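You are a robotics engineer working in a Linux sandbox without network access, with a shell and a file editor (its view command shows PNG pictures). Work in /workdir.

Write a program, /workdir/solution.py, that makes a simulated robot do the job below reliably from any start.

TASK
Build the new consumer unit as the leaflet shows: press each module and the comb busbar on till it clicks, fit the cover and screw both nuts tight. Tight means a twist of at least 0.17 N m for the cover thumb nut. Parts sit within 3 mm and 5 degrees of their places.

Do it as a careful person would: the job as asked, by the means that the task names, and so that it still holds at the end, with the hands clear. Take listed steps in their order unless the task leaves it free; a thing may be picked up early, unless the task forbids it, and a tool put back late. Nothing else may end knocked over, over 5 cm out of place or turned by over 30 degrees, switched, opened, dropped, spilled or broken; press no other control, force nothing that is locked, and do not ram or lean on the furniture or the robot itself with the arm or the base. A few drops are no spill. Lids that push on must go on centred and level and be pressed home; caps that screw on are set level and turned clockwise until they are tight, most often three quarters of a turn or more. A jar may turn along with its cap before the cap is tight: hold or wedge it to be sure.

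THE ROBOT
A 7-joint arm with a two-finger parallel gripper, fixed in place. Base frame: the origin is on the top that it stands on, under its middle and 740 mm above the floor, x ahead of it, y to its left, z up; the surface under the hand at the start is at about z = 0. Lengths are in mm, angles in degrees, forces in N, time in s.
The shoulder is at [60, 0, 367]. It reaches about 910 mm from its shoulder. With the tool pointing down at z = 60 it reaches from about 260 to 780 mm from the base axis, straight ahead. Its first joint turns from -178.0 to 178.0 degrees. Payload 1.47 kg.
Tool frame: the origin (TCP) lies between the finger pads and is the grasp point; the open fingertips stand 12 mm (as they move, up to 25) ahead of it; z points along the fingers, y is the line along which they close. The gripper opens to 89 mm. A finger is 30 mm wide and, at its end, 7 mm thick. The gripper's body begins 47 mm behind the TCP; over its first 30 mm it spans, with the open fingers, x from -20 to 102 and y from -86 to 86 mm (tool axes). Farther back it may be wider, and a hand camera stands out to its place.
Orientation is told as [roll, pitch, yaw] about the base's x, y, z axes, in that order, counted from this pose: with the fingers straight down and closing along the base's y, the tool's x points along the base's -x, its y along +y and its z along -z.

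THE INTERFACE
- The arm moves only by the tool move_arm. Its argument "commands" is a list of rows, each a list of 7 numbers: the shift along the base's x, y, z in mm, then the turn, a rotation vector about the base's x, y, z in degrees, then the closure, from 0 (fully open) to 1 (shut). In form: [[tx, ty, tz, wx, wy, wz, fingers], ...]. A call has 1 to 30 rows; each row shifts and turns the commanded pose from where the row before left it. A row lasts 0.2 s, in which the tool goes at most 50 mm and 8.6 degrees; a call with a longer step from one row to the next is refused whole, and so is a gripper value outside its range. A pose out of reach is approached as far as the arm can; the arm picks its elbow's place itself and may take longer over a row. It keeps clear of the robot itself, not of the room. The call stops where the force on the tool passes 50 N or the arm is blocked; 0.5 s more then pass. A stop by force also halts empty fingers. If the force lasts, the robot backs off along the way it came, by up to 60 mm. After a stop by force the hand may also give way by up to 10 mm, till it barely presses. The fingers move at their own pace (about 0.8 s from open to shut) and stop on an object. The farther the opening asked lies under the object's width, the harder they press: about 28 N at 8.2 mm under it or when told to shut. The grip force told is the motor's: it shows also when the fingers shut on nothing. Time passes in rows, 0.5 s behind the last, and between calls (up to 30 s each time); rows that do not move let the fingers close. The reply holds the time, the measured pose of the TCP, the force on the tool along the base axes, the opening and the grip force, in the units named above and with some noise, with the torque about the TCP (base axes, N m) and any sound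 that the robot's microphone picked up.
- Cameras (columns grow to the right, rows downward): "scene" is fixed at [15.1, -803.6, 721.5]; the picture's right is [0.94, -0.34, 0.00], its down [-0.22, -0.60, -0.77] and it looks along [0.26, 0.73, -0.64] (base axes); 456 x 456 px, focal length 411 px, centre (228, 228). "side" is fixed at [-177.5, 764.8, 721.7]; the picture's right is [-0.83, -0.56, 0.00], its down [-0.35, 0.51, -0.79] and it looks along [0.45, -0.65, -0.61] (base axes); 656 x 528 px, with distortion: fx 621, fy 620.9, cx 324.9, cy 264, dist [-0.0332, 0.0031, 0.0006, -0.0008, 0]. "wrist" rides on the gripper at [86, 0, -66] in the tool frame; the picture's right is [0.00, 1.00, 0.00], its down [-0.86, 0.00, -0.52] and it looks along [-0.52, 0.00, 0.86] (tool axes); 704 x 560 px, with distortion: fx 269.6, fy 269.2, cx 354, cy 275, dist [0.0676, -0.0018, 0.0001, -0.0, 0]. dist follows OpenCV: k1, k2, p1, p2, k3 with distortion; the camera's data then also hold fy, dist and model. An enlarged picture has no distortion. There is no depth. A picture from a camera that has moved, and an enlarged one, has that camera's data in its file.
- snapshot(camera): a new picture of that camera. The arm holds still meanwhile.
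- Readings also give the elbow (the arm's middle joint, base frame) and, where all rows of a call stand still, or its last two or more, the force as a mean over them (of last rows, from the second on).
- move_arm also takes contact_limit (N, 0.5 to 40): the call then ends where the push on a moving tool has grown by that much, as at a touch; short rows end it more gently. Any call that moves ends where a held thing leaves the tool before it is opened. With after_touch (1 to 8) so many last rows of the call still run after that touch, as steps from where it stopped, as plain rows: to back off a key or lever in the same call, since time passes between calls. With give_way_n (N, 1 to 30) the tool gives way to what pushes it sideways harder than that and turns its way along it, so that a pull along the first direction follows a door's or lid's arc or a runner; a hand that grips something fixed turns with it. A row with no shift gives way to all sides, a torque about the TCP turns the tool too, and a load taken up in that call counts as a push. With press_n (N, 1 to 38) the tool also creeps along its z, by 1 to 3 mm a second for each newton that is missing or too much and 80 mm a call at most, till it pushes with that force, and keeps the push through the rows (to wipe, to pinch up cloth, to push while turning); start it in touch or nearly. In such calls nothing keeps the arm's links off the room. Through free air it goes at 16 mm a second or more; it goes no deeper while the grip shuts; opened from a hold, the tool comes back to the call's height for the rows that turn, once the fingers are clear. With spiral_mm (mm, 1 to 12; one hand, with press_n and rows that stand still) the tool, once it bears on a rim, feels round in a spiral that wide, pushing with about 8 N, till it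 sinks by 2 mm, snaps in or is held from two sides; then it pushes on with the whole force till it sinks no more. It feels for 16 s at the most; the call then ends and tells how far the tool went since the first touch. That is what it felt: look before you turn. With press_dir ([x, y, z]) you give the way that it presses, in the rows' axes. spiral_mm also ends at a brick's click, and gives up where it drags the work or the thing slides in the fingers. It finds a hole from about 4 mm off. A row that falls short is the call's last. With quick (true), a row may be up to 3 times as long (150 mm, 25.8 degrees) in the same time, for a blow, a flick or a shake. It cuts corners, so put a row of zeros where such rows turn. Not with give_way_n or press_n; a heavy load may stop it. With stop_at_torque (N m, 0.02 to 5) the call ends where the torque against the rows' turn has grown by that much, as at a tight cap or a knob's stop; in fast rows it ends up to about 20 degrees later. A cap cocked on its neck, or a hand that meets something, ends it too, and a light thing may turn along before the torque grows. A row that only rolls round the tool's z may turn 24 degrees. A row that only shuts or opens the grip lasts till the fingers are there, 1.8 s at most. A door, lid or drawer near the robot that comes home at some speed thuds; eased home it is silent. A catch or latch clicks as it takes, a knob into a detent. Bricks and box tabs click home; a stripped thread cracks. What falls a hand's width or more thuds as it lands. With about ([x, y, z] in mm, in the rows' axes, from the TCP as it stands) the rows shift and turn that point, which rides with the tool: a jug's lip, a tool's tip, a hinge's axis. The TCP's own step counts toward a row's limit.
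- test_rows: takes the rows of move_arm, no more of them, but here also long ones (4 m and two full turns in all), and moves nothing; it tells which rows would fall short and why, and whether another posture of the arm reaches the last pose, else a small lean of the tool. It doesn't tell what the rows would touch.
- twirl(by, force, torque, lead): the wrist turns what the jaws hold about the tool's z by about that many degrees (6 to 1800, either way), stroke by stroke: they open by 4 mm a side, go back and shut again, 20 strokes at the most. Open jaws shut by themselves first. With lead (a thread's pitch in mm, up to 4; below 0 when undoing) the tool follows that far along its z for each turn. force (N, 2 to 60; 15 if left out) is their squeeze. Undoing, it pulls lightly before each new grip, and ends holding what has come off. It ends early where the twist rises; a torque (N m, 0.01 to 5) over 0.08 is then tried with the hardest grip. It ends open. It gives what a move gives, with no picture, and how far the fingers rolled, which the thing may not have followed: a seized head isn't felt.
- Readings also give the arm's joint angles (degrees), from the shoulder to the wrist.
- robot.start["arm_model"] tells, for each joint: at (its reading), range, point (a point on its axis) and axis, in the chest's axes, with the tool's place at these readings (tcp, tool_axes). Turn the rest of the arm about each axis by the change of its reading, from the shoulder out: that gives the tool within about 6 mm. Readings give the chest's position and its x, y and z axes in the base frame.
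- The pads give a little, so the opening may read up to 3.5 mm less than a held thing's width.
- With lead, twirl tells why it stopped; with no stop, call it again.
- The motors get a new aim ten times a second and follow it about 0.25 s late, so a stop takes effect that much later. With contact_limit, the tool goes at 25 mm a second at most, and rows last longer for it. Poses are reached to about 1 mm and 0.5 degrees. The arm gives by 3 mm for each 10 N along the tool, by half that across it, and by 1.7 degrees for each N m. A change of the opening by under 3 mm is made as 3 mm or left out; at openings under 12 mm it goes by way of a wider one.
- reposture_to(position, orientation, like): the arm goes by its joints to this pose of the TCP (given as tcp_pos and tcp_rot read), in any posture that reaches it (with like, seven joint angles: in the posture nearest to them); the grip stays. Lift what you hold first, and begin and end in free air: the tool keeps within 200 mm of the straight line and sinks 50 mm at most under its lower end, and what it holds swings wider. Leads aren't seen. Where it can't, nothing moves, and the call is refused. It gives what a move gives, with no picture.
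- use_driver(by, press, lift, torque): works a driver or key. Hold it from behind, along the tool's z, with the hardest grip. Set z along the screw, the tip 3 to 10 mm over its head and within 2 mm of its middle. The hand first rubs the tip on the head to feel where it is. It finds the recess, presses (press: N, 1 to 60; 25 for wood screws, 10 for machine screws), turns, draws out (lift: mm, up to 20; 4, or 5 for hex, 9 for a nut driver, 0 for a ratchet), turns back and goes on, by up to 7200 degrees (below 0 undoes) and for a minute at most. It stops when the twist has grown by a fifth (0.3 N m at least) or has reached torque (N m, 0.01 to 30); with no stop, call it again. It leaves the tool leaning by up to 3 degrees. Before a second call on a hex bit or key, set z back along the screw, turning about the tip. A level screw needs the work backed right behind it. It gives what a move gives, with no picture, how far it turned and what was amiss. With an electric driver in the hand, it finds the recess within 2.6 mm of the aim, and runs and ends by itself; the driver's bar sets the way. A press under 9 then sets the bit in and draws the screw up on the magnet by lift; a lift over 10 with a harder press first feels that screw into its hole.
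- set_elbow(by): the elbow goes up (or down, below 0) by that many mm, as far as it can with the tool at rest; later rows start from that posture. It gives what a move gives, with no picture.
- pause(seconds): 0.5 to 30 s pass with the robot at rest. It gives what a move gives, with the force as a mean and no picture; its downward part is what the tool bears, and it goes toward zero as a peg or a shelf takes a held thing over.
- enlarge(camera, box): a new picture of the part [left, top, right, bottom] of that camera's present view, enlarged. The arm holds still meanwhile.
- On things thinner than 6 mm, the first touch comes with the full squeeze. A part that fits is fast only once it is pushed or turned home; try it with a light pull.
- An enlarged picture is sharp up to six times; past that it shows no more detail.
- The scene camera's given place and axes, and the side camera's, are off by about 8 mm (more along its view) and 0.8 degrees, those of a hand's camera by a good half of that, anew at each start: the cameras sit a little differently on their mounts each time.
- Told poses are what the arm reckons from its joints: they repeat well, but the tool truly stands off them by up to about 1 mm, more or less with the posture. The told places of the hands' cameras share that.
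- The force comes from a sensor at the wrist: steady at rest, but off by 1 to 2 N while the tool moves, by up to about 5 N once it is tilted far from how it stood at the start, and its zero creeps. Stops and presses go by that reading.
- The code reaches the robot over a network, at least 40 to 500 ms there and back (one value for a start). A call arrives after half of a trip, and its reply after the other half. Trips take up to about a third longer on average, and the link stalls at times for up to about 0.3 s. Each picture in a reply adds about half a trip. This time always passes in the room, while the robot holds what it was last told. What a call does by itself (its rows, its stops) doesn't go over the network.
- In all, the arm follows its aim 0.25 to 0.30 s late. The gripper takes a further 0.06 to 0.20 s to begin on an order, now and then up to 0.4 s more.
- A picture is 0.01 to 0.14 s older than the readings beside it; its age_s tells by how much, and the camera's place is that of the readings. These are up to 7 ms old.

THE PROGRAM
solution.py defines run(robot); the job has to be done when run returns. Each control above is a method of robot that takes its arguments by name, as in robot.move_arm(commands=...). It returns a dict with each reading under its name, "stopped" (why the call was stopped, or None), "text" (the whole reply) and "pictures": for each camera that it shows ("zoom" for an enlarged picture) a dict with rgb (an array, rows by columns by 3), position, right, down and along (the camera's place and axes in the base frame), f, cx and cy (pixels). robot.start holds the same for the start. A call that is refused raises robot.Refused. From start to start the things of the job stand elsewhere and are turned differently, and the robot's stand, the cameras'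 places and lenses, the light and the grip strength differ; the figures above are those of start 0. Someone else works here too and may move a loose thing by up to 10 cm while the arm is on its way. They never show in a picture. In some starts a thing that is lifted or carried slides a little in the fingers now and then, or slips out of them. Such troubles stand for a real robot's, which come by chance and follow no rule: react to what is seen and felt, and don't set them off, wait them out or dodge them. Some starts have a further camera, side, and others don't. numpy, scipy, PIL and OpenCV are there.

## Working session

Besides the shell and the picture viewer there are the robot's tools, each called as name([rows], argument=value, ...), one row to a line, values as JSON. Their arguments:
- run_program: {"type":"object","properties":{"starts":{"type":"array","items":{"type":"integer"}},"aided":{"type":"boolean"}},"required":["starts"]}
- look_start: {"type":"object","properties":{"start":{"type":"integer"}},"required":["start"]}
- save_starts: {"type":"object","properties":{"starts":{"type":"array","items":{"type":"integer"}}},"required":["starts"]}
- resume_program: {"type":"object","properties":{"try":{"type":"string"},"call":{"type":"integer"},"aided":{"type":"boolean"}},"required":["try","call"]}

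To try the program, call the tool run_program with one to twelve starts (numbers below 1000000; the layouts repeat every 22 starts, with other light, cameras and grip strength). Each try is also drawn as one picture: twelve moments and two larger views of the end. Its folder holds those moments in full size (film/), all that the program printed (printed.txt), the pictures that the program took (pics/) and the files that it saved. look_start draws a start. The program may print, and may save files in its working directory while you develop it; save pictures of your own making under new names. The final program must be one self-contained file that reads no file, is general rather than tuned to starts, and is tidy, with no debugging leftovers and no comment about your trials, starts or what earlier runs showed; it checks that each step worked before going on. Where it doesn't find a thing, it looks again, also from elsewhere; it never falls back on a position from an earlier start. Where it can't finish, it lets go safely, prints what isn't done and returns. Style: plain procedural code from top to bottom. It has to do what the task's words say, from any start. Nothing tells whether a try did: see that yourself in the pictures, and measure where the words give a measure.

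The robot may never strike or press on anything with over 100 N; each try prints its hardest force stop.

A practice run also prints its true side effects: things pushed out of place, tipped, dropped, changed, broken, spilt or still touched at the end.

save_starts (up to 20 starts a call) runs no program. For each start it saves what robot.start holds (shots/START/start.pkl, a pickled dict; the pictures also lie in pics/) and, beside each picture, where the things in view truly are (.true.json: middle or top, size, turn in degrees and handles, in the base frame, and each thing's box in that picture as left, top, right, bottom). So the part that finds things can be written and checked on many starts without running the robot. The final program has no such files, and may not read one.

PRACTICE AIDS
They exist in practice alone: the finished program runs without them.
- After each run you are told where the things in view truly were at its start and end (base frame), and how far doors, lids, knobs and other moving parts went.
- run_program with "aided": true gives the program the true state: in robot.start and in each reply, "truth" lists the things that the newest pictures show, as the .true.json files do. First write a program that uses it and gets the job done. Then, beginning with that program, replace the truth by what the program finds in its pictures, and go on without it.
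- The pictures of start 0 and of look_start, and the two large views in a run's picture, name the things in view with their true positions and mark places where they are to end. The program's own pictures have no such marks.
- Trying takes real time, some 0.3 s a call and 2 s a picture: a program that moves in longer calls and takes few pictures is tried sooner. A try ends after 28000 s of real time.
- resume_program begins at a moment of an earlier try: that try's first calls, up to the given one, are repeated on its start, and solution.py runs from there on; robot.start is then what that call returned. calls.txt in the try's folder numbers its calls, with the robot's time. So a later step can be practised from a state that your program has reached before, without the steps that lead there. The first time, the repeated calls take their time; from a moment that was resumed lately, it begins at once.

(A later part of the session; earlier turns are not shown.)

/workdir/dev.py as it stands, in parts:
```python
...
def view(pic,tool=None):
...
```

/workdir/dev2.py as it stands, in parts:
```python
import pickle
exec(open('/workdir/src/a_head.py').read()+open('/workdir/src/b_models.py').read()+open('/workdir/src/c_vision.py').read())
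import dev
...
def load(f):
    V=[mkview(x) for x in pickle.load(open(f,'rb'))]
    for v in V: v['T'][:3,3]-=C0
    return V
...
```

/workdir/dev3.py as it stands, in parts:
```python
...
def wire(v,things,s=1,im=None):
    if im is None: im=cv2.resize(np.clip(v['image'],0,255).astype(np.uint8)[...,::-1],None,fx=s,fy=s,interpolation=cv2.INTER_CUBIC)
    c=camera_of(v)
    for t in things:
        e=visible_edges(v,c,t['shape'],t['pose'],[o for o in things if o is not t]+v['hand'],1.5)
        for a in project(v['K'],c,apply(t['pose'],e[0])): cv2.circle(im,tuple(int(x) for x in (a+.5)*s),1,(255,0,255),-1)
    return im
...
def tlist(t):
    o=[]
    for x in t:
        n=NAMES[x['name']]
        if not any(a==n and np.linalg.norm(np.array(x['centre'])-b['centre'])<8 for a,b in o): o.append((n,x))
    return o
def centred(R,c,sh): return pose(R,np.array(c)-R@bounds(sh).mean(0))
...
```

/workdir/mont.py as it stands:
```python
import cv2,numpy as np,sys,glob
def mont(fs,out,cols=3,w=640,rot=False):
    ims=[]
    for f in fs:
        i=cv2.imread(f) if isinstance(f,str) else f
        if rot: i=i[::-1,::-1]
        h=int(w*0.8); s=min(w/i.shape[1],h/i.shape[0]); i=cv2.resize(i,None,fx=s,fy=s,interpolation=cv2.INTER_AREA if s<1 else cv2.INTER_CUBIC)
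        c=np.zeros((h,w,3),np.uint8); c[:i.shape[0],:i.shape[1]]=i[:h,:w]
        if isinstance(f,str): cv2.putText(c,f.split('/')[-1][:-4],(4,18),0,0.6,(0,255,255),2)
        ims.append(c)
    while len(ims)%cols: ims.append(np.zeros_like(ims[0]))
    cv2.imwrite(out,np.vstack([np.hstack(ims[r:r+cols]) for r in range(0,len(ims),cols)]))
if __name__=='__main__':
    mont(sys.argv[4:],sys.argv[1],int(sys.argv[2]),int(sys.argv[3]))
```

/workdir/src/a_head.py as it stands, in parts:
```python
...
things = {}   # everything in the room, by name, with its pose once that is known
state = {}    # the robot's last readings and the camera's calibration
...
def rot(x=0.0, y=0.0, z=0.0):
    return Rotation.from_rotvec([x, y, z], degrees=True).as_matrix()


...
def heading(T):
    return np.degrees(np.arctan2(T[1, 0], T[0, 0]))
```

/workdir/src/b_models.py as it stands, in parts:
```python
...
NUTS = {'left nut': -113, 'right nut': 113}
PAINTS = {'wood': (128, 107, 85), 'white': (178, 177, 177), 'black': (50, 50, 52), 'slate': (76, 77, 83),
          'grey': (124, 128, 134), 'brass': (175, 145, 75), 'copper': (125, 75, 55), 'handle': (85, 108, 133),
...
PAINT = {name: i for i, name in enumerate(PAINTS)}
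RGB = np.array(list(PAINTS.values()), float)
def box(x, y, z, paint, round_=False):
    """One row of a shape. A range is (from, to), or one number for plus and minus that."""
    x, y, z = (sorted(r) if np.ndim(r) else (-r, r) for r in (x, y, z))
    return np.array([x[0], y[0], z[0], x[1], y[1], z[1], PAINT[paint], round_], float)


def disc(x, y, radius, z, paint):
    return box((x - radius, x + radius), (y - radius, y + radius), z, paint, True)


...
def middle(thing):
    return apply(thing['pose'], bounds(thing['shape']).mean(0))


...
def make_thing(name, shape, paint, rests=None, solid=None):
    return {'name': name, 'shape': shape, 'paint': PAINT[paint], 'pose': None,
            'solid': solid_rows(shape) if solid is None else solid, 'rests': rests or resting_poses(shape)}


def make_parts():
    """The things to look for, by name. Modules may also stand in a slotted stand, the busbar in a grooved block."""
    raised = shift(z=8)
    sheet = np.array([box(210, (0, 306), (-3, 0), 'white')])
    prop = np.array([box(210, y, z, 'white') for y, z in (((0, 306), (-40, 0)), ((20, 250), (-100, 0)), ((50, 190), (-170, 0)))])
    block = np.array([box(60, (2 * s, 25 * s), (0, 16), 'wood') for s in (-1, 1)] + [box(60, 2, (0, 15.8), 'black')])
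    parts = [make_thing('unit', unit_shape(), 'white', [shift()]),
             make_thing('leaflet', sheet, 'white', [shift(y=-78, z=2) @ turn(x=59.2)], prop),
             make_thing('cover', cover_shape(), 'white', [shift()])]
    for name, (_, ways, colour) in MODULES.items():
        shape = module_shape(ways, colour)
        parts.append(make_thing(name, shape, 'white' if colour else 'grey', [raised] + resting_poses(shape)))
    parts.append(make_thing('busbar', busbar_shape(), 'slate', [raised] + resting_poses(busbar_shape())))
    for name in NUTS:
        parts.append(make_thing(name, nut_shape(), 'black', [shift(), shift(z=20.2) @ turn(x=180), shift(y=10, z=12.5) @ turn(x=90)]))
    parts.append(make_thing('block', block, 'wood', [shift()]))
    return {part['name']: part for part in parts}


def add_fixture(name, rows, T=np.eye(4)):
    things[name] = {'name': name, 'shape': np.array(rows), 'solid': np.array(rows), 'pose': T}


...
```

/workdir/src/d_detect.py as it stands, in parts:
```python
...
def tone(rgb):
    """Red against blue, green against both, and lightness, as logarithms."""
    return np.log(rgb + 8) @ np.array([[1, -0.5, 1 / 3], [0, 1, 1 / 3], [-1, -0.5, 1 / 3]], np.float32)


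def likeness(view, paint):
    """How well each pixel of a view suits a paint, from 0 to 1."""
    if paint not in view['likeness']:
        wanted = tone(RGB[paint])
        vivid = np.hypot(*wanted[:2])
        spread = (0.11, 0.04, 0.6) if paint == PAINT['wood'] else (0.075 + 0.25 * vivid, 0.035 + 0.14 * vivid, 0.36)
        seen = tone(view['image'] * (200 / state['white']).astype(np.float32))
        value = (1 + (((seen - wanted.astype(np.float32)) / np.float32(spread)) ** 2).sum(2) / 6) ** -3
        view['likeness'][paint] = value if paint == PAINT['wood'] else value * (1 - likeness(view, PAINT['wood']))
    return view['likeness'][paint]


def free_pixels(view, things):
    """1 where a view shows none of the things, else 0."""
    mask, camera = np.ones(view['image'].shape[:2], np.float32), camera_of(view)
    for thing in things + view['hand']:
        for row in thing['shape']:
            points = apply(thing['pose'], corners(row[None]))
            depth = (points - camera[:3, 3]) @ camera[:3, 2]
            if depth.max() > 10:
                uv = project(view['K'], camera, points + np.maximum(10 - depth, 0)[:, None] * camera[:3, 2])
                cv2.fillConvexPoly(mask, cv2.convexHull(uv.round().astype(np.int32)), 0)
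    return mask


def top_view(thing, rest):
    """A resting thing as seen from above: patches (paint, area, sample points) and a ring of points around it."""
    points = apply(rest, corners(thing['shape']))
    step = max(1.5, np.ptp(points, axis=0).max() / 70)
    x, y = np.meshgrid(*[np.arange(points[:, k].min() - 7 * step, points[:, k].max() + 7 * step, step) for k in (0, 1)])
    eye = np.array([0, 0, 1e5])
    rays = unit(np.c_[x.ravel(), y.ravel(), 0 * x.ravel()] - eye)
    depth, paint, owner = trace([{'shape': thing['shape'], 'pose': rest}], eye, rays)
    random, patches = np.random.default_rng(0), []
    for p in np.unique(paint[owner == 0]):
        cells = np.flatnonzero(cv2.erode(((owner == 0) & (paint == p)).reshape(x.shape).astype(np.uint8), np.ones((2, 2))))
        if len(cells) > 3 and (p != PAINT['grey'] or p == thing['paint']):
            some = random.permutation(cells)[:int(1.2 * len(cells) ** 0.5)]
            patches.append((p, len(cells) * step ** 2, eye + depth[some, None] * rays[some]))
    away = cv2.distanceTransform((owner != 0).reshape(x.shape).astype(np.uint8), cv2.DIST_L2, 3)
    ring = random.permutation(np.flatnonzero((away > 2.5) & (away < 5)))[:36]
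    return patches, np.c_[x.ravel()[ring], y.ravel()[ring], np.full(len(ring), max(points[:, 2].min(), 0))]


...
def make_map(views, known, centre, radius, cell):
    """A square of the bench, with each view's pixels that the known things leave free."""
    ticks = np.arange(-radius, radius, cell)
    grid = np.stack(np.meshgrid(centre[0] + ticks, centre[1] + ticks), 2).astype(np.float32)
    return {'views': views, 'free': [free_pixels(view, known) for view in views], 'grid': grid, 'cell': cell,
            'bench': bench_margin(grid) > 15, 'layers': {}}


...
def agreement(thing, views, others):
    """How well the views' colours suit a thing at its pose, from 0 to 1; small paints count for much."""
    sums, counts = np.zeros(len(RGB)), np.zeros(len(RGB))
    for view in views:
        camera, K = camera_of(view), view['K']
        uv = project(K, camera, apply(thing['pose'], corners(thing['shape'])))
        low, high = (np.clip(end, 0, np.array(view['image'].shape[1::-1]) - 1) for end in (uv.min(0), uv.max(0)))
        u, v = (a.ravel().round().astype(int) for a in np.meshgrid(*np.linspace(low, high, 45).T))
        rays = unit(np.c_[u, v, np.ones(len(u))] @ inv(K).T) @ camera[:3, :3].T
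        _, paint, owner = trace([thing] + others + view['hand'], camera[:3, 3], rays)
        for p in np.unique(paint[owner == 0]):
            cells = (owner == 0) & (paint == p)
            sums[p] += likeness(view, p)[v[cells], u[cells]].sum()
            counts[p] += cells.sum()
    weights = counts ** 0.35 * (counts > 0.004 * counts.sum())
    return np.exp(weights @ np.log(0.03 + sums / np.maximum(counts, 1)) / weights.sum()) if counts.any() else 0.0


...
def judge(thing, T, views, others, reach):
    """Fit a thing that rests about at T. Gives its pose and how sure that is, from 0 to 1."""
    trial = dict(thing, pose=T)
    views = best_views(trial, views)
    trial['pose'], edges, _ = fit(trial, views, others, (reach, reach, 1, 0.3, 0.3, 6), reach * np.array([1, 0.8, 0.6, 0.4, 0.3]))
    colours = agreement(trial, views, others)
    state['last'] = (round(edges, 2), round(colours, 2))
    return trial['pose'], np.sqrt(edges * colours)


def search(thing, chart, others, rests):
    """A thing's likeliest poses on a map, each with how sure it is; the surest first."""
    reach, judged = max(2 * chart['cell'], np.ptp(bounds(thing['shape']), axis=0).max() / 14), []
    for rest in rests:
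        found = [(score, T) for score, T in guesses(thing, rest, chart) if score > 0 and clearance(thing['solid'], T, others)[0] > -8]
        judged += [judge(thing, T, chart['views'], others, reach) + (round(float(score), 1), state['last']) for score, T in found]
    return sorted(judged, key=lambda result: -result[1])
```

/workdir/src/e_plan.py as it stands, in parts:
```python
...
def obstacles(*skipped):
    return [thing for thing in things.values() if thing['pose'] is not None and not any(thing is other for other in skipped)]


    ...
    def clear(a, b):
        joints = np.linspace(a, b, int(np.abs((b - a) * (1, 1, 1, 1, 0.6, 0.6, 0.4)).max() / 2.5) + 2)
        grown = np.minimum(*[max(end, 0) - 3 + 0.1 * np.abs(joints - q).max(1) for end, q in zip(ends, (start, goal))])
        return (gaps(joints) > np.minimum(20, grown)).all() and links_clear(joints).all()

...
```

```bash
cd /workdir && python3 - <<'EOF'
s=open('src/b_models.py').read()
s=s.replace("PAINTS = {'wood': (128, 107, 85), ","PAINTS = {'wood': (128, 107, 85), 'pine': (165, 137, 102), 'groove': (70, 55, 40), ")
s=s.replace("(0, 16), 'wood') for s in (-1, 1)] + [box(60, 2, (0, 15.8), 'black')])","(0, 16), 'pine') for s in (-1, 1)] + [box(60, 2, (0, 15.8), 'groove')])")
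s=s.replace("make_thing('block', block, 'wood'","make_thing('block', block, 'pine'")
open('src/b_models.py','w').write(s)
s=open('src/d_detect.py').read()
s=s.replace("value if paint == PAINT['wood'] else","value if paint <= PAINT['groove'] else")
s=s.replace("(0.11, 0.04, 0.6) if paint == PAINT['wood'] else (0.075 + 0.25 * vivid, 0.035 + 0.14 * vivid, 0.36)","(0.11, 0.04, 0.3 if paint else 0.6) if paint <= PAINT['groove'] else (0.075 + 0.25 * vivid, 0.035 + 0.14 * vivid, 0.36)")
s=s.replace("if len(cells) > 3 and (p != PAINT['grey'] or p == thing['paint']):","if len(cells) > 3 and (p == thing['paint'] or p not in (PAINT['grey'], PAINT['brass'], PAINT['copper'])):")
s=s.replace("    weights = counts ** 0.35 * (counts > 0.004 * counts.sum())\n","    counts[[PAINT['brass'], PAINT['copper']]] = 0\n    weights = counts ** 0.35 * (counts > 0.004 * counts.sum())\n")
s=s.replace("state['last'] = (round(edges, 2), round(colours, 2))","state['last'] = (round(float(edges), 2), round(float(colours), 2))")
open('src/d_detect.py','w').write(s)
EOF
cat >> dev3.py <<'EOF'
def loadrun(d):
    o=pickle.load(open(f'/workdir/runs/{d}/o.pkl','rb'))
    for v in o['views']: v['image']=cv2.imdecode(v['jpg'],1).astype(np.float32); v['likeness']={}
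    things.clear(); things.update(make_parts())
    add_fixture('stand', [box((-215, 141), (-130, 219), (70, 101), 'slate'), disc(0, 0, 110, (0, 70), 'slate'), disc(-90, 180, 45, (101, 1200), 'slate')])
    add_fixture('column', [disc(60, 0, 65, (101, 430), 'white')])
    state.update(o['state']); state['held']=None
    return o['views'],tlist(o['truth'])
def err(th,T,t):
    c=middle(dict(th,pose=T)); e=[(np.linalg.norm(c-x['centre']),(heading(T)-x['yaw']+180)%360-180 if x['tilt']<80 else 0) for a,x in t if a in th['name']]
    return '%.0f/%.0f'%min(e) if e else '?'
EOF
cat > /tmp/g.py <<'EOF'
import sys; sys.path.insert(0,'/workdir')
from dev3 import *
V,t=loadrun(sys.argv[1]); SV=[v for v in V if v['tag']=='survey']
for n in ('unit','leaflet','cover'): things[n]['pose']=V[-1]['poses'][n]
for n,th in list(things.items())[1:16]:
    t0=time.time(); known=obstacles(th)
    r=search(th,make_map(SV,known,(250,0),900,6 if n in('leaflet','cover') else 3),known,th['rests'][:4])
    print(n[:8].ljust(8),'%.1fs'%(time.time()-t0),' | '.join(f'{err(th,T,t)} {q:.2f} c{sc} {l[0]},{l[1]}' for T,q,sc,l in r[:4]))
    if r and r[0][1]>.4: th['pose']=r[0][0]
for n,th in list(things.items())[2:16]:
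    if th['pose'] is None: continue
    t0=time.time(); known=obstacles(th); CV=[v for v in V if len(v['tag'])==2 and np.linalg.norm(middle(th)-v['tag'][1])<20]
    if not CV: continue
    r=search(th,make_map(CV,known,middle(th),200,4 if n in('leaflet','cover') else 2),known,th['rests'][:4])
    print(n[:8].ljust(8),'%.1fs'%(time.time()-t0),' | '.join(f'{err(th,T,t)} {q:.2f} c{sc} {l[0]},{l[1]}' for T,q,sc,l in r[:4]))
    if r and r[0][1]>.4: th['pose']=r[0][0]
mont([wire(v,[x for x in obstacles() if 'paint' in x]) for v in V[14:38:2]],'v/a.png',4,490)
EOF
python3 /tmp/g.py 010_start66
```

```text
leaflet  0.7s 19/-0 0.78 c37.8 0.79,0.77 | 133/-179 0.62 c27.8 0.43,0.89 | 133/151 0.28 c23.6 0.12,0.7 | 47/174 0.24 c36.1 0.11,0.52
cover    1.2s 2/-0 0.71 c104.2 0.92,0.55
isolator 1.5s 3/0 0.68 c21.0 0.81,0.56 | 925/0 0.04 c14.7 0.05,0.03 | 928/0 0.03 c14.7 0.03,0.03
earth le 1.5s 2/0 0.55 c8.0 0.77,0.39 | 4/0 0.52 c5.1 0.71,0.38 | 10/180 0.40 c4.4 0.43,0.37
purple b 2.1s 2/0 0.55 c17.4 0.8,0.37 | 3/0 0.54 c14.8 0.8,0.37 | 12/178 0.30 c11.8 0.31,0.3 | 10/178 0.29 c12.4 0.3,0.28
blue bre 2.2s 3/-1 0.54 c17.8 0.65,0.45 | 7/-0 0.53 c18.6 0.64,0.44 | 6/180 0.37 c13.5 0.45,0.31 | 3/180 0.37 c13.7 0.41,0.33
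orange b 2.2s 2/0 0.59 c16.0 0.86,0.4 | 5/0 0.54 c13.5 0.76,0.39 | 8/180 0.41 c11.4 0.45,0.37 | 412/-178 0.10 c11.1 0.06,0.16
yellow b 2.1s 3/-1 0.50 c15.4 0.66,0.39 | 2/-1 0.50 c16.3 0.65,0.38 | 11/179 0.27 c11.5 0.28,0.26 | 560/161 0.10 c11.1 0.07,0.14
green br 2.0s 2/0 0.51 c14.4 0.73,0.35 | 3/0 0.50 c11.7 0.73,0.35 | 354/-178 0.11 c11.4 0.08,0.14
blanking 2.0s 3/-1 0.70 c12.6 0.74,0.66 | 3/180 0.69 c12.3 0.73,0.66 | 3/-0 0.69 c13.4 0.72,0.67 | 3/180 0.69 c13.3 0.72,0.67
busbar   3.3s 3/0 0.66 c10.4 0.61,0.71 | 7/0 0.60 c8.7 0.53,0.68 | 13/-180 0.54 c6.6 0.44,0.65 | 3/-180 0.48 c9.7 0.34,0.68
left nut 1.0s 2/-156 0.66 c1.0 0.95,0.46 | 2/-88 0.64 c5.6 0.96,0.43 | 2/114 0.61 c1.3 0.93,0.4 | 4/82 0.39 c5.6 0.3,0.5
right nu 0.8s 4/169 0.31 c0.8 0.43,0.23 | 5/84 0.28 c1.6 0.27,0.29 | 602/102 0.08 c0.9 0.15,0.05 | 6/-148 0.08 c0.6 0.18,0.03
block    1.6s 7/180 0.61 c48.8 0.61,0.61 | 25/-0 0.45 c51.5 0.39,0.53 | 48/-30 0.21 c47.2 0.09,0.48 | 45/-52 0.19 c48.3 0.07,0.49Traceback (most recent call last):
  File "/tmp/g.py", line 7, in <module>
    r=search(th,make_map(SV,known,(250,0),900,6 if n in('leaflet','cover') else 3),known,th['rests'][:4])
                                                                                         ~~^^^^^^^^^
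KeyError: 'rests'
```

View /workdir/v/a.png

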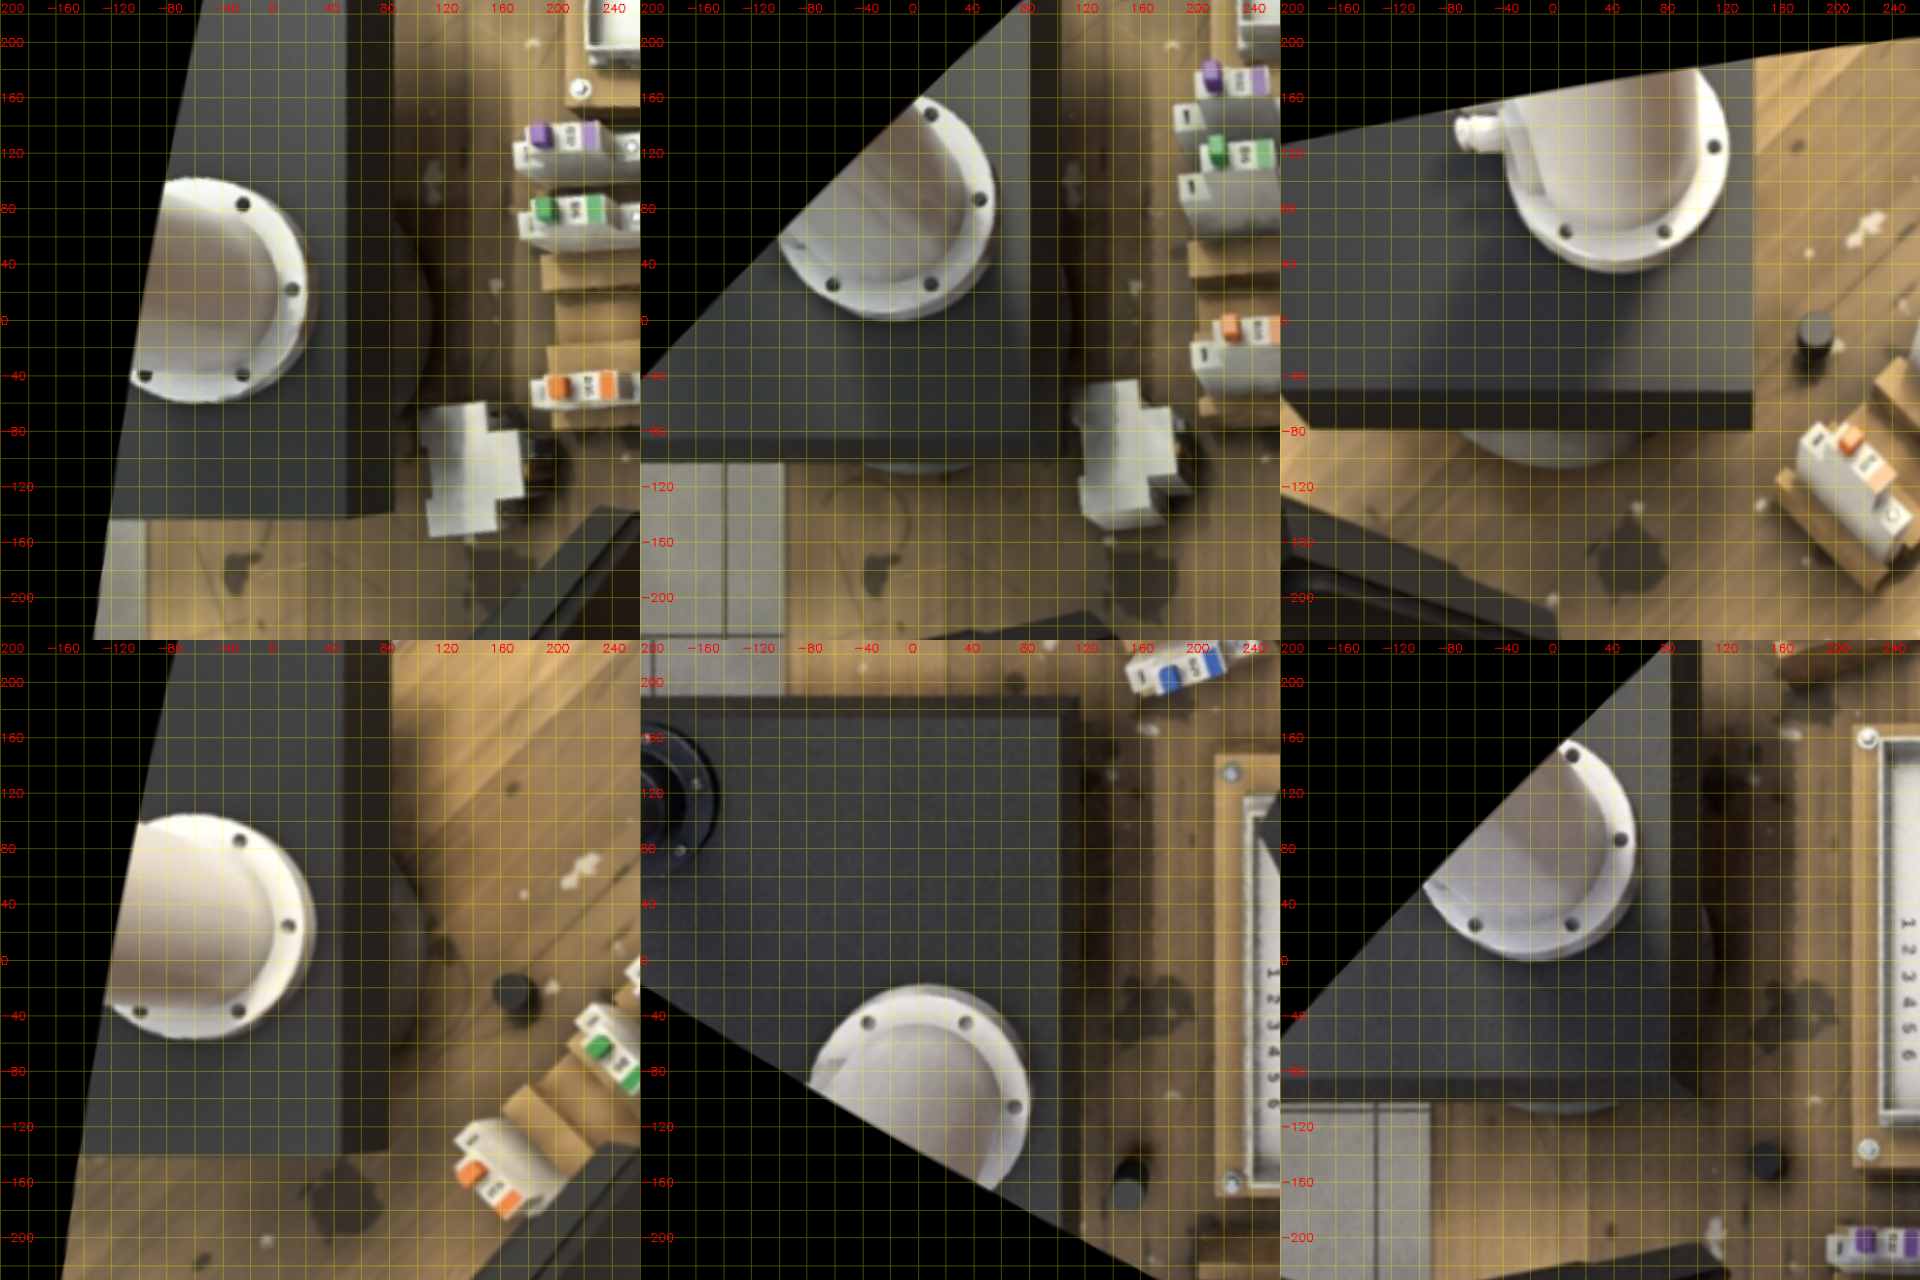

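```bash
cd /workdir && python3 - <<'EOF'
s=open('src/d_detect.py').read()
a=s.index("def likeness"); b=s.index("def free_pixels")
s=s[:a]+'''def likeness(view, paint):
    """How well each pixel of a view suits a paint, from 0 to 1. Shade may darken a paint more than light brightens it."""
    if paint not in view['likeness']:
        wanted, wooden = tone(RGB[paint]), paint <= PAINT['groove']
        vivid = 0 if wooden else np.hypot(*wanted[:2])
        spread = (0.11, 0.04, 0.5 if paint == PAINT['wood'] else 0.25) if wooden else (0.075 + 0.25 * vivid, 0.035 + 0.14 * vivid, 0.33)
        off = (tone(view['image'] * np.float32(200 / state['white'])) - np.float32(wanted)) / np.float32(spread)
        off[..., 2] = np.maximum(off[..., 2], off[..., 2] * (0.2 if paint == PAINT['black'] else 0.65))
        value = (1 + (off ** 2).sum(2) / 6) ** -3
        view['likeness'][paint] = value if wooden else value * (1 - likeness(view, PAINT['wood']))
    return view['likeness'][paint]


'''+s[b:]
s=s.replace("counts[[PAINT['brass'], PAINT['copper']]] = 0","counts[PAINT['copper']] = 0").replace("if score > 0 and","if score > -3 and")
open('src/d_detect.py','w').write(s)
s=open('/tmp/g.py').read().replace('[1:16]','[1:15]').replace('[2:16]','[2:15]'); open('/tmp/g.py','w').write(s)
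EOF
python3 /tmp/g.py 010_start66 | tail -18
```

```text
green br 2.4s 2/0 0.56 c17.0 0.73,0.43 | 3/0 0.55 c14.6 0.73,0.42 | 6/179 0.27 c12.0 0.21,0.33 | 10/173 0.22 c13.1 0.17,0.29
blanking 2.2s 3/-1 0.71 c12.8 0.74,0.69 | 3/180 0.71 c12.3 0.73,0.69 | 3/-0 0.71 c13.5 0.72,0.7 | 3/180 0.71 c13.4 0.72,0.7
busbar   3.6s 3/0 0.66 c10.5 0.61,0.72 | 7/0 0.60 c8.7 0.53,0.68 | 13/-180 0.54 c6.6 0.44,0.66 | 3/-180 0.48 c9.7 0.34,0.69
left nut 1.1s 3/94 0.62 c5.2 0.91,0.42 | 2/-88 0.51 c6.2 0.96,0.27 | 2/114 0.48 c1.7 0.93,0.25 | 4/82 0.26 c6.2 0.3,0.23
right nu 0.9s 2/-156 0.69 c1.5 0.95,0.5 | 2/-88 0.51 c6.2 0.96,0.27 | 2/114 0.48 c1.7 0.93,0.25 | 4/82 0.26 c6.2 0.3,0.23
block    1.6s 25/-0 0.47 c51.4 0.39,0.56 | 48/-30 0.21 c47.3 0.09,0.49 | 14/157 0.21 c47.5 0.09,0.51 | 45/-52 0.19 c47.0 0.07,0.48
cover    0.5s 2/-0 0.69 c99.8 0.83,0.58 | 2/180 0.26 c28.0 0.46,0.15
isolator 1.2s 2/0 0.64 c18.7 0.88,0.46 | 6/0 0.24 c13.6 0.19,0.32 | 9/0 0.14 c9.3 0.09,0.21 | 22/0 0.12 c16.4 0.06,0.25
earth le 1.0s 4/12 0.33 c11.5 0.25,0.44 | 7/174 0.32 c11.8 0.25,0.42 | 7/18 0.29 c10.2 0.21,0.39 | 10/169 0.28 c11.3 0.19,0.41
purple b 1.0s 2/-0 0.57 c19.3 0.75,0.44 | 3/-0 0.57 c18.1 0.75,0.43 | 2/179 0.35 c15.3 0.43,0.29 | 3/180 0.35 c13.9 0.42,0.29
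blue bre 1.3s 2/-1 0.67 c21.0 0.84,0.53 | 2/-1 0.67 c20.9 0.84,0.53 | 5/179 0.36 c17.1 0.33,0.4 | 6/178 0.29 c15.6 0.22,0.38
orange b 1.1s 3/-0 0.63 c21.9 0.75,0.52 | 2/0 0.62 c21.3 0.72,0.53 | 2/180 0.45 c17.1 0.53,0.39 | 12/-179 0.25 c17.1 0.17,0.38
yellow b 1.0s 2/-1 0.63 c17.5 0.84,0.47 | 8/-0 0.41 c15.6 0.43,0.39 | 5/180 0.38 c13.0 0.4,0.36 | 7/180 0.37 c14.9 0.38,0.36
green br 0.9s 2/0 0.57 c16.0 0.82,0.39 | 3/0 0.56 c15.0 0.82,0.38 | 1/-180 0.34 c14.1 0.45,0.26 | 4/180 0.33 c11.5 0.4,0.27
blanking 1.2s 2/-0 0.82 c12.2 0.88,0.77 | 2/-0 0.82 c11.7 0.89,0.76 | 2/180 0.82 c11.6 0.89,0.76 | 2/180 0.82 c12.0 0.88,0.77
busbar   1.0s 2/0 0.84 c10.2 0.94,0.75 | 5/0 0.73 c8.1 0.72,0.73 | 13/-180 0.62 c6.7 0.61,0.64 | 11/-180 0.58 c7.4 0.54,0.63
left nut 0.6s 2/124 0.68 c6.5 0.98,0.47 | 2/-11 0.25 c4.2 0.43,0.14 | 4/139 0.20 c2.4 0.28,0.15 | 4/-8 0.20 c5.8 0.19,0.21
right nu 0.6s 1/-155 0.78 c7.2 0.99,0.62 | 5/-58 0.31 c4.4 0.59,0.17 | 8/-133 0.22 c4.0 0.1,0.46 | 4/85 0.21 c6.3 0.19,0.24
```

```bash
cd /workdir && cat > /tmp/g2.py <<'EOF'
import sys; sys.path.insert(0,'/workdir')
from dev3 import *
V,t=loadrun('010_start66'); ims=[]
for n in ('earth leakage breaker','block'):
    th=things[n]; x=dict(t)[n]; th['pose']=centred(rot(z=x['yaw']),x['centre'],th['shape'])
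    CV=[v for v in V if len(v['tag'])==2 and np.linalg.norm(middle(th)-v['tag'][1])<20]
    th['pose'],q=judge(th,th['pose'],CV,[],4); print(q,state['last'],th['pose'][:3,3])
    ims+=[wire(v,[th],2)[200:900,300:1150] for v in CV]
mont(ims,'v/a.png',4,490)
EOF
python3 /tmp/g2.py
```

```text
0.6452081072680939 (0.81, 0.52) [ 250.71 -319.34    7.78]
0.41139478547644037 (0.39, 0.43) [ 371.03 -250.97   -1.03]
```

View /workdir/v/a.png

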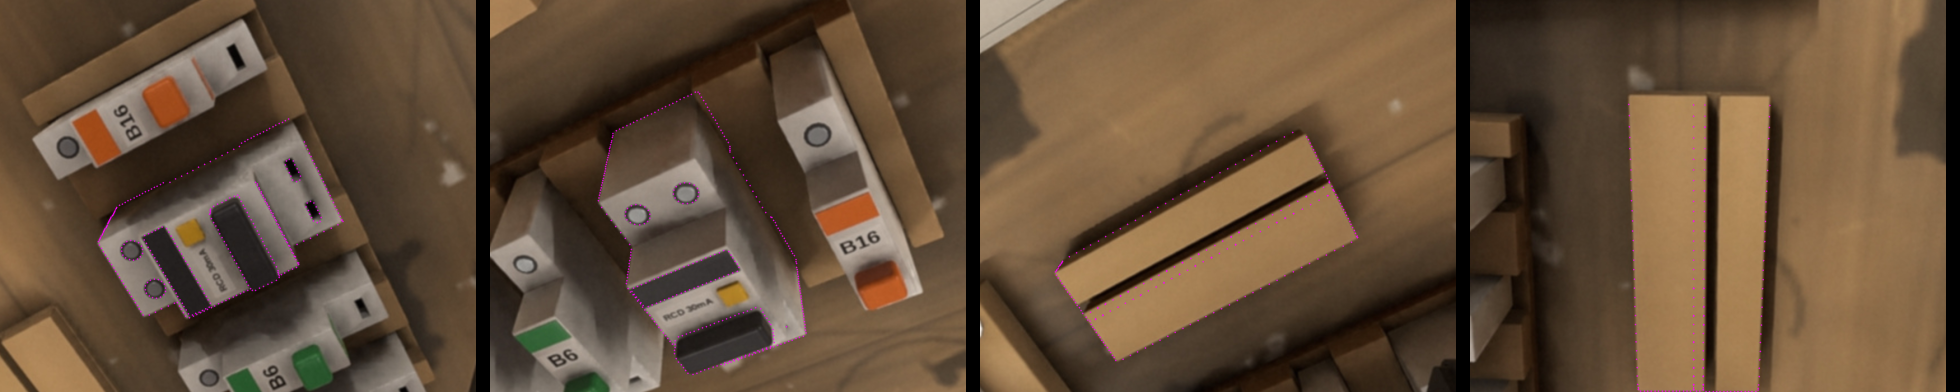

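```bash
cd /workdir; ls; wc -l src/*; cat build.sh
```

```text
D0.npy
build.sh
d0.npy
dev.py
dev2.py
dev3.py
mont.py
pics
runs
shots
solution.py
src
start0
tr.py
truth.txt
v
   61 src/a_head.py
  173 src/b_models.py
  168 src/c_vision.py
  166 src/d_detect.py
   23 src/e1.py
   25 src/e2.py
    9 src/e3.py
   14 src/e4.py
  250 src/e_plan.py
  103 src/f_motion.py
   39 src/g_steps.py
   59 src/kin0.py
   23 src/x1.py
   18 src/z_dev.py
 1131 total
#!/bin/sh
# build.sh [dev files...] : concatenates the sources into solution.py
cd /workdir; cat src/[a-h]_*.py "$@" > solution.py
```

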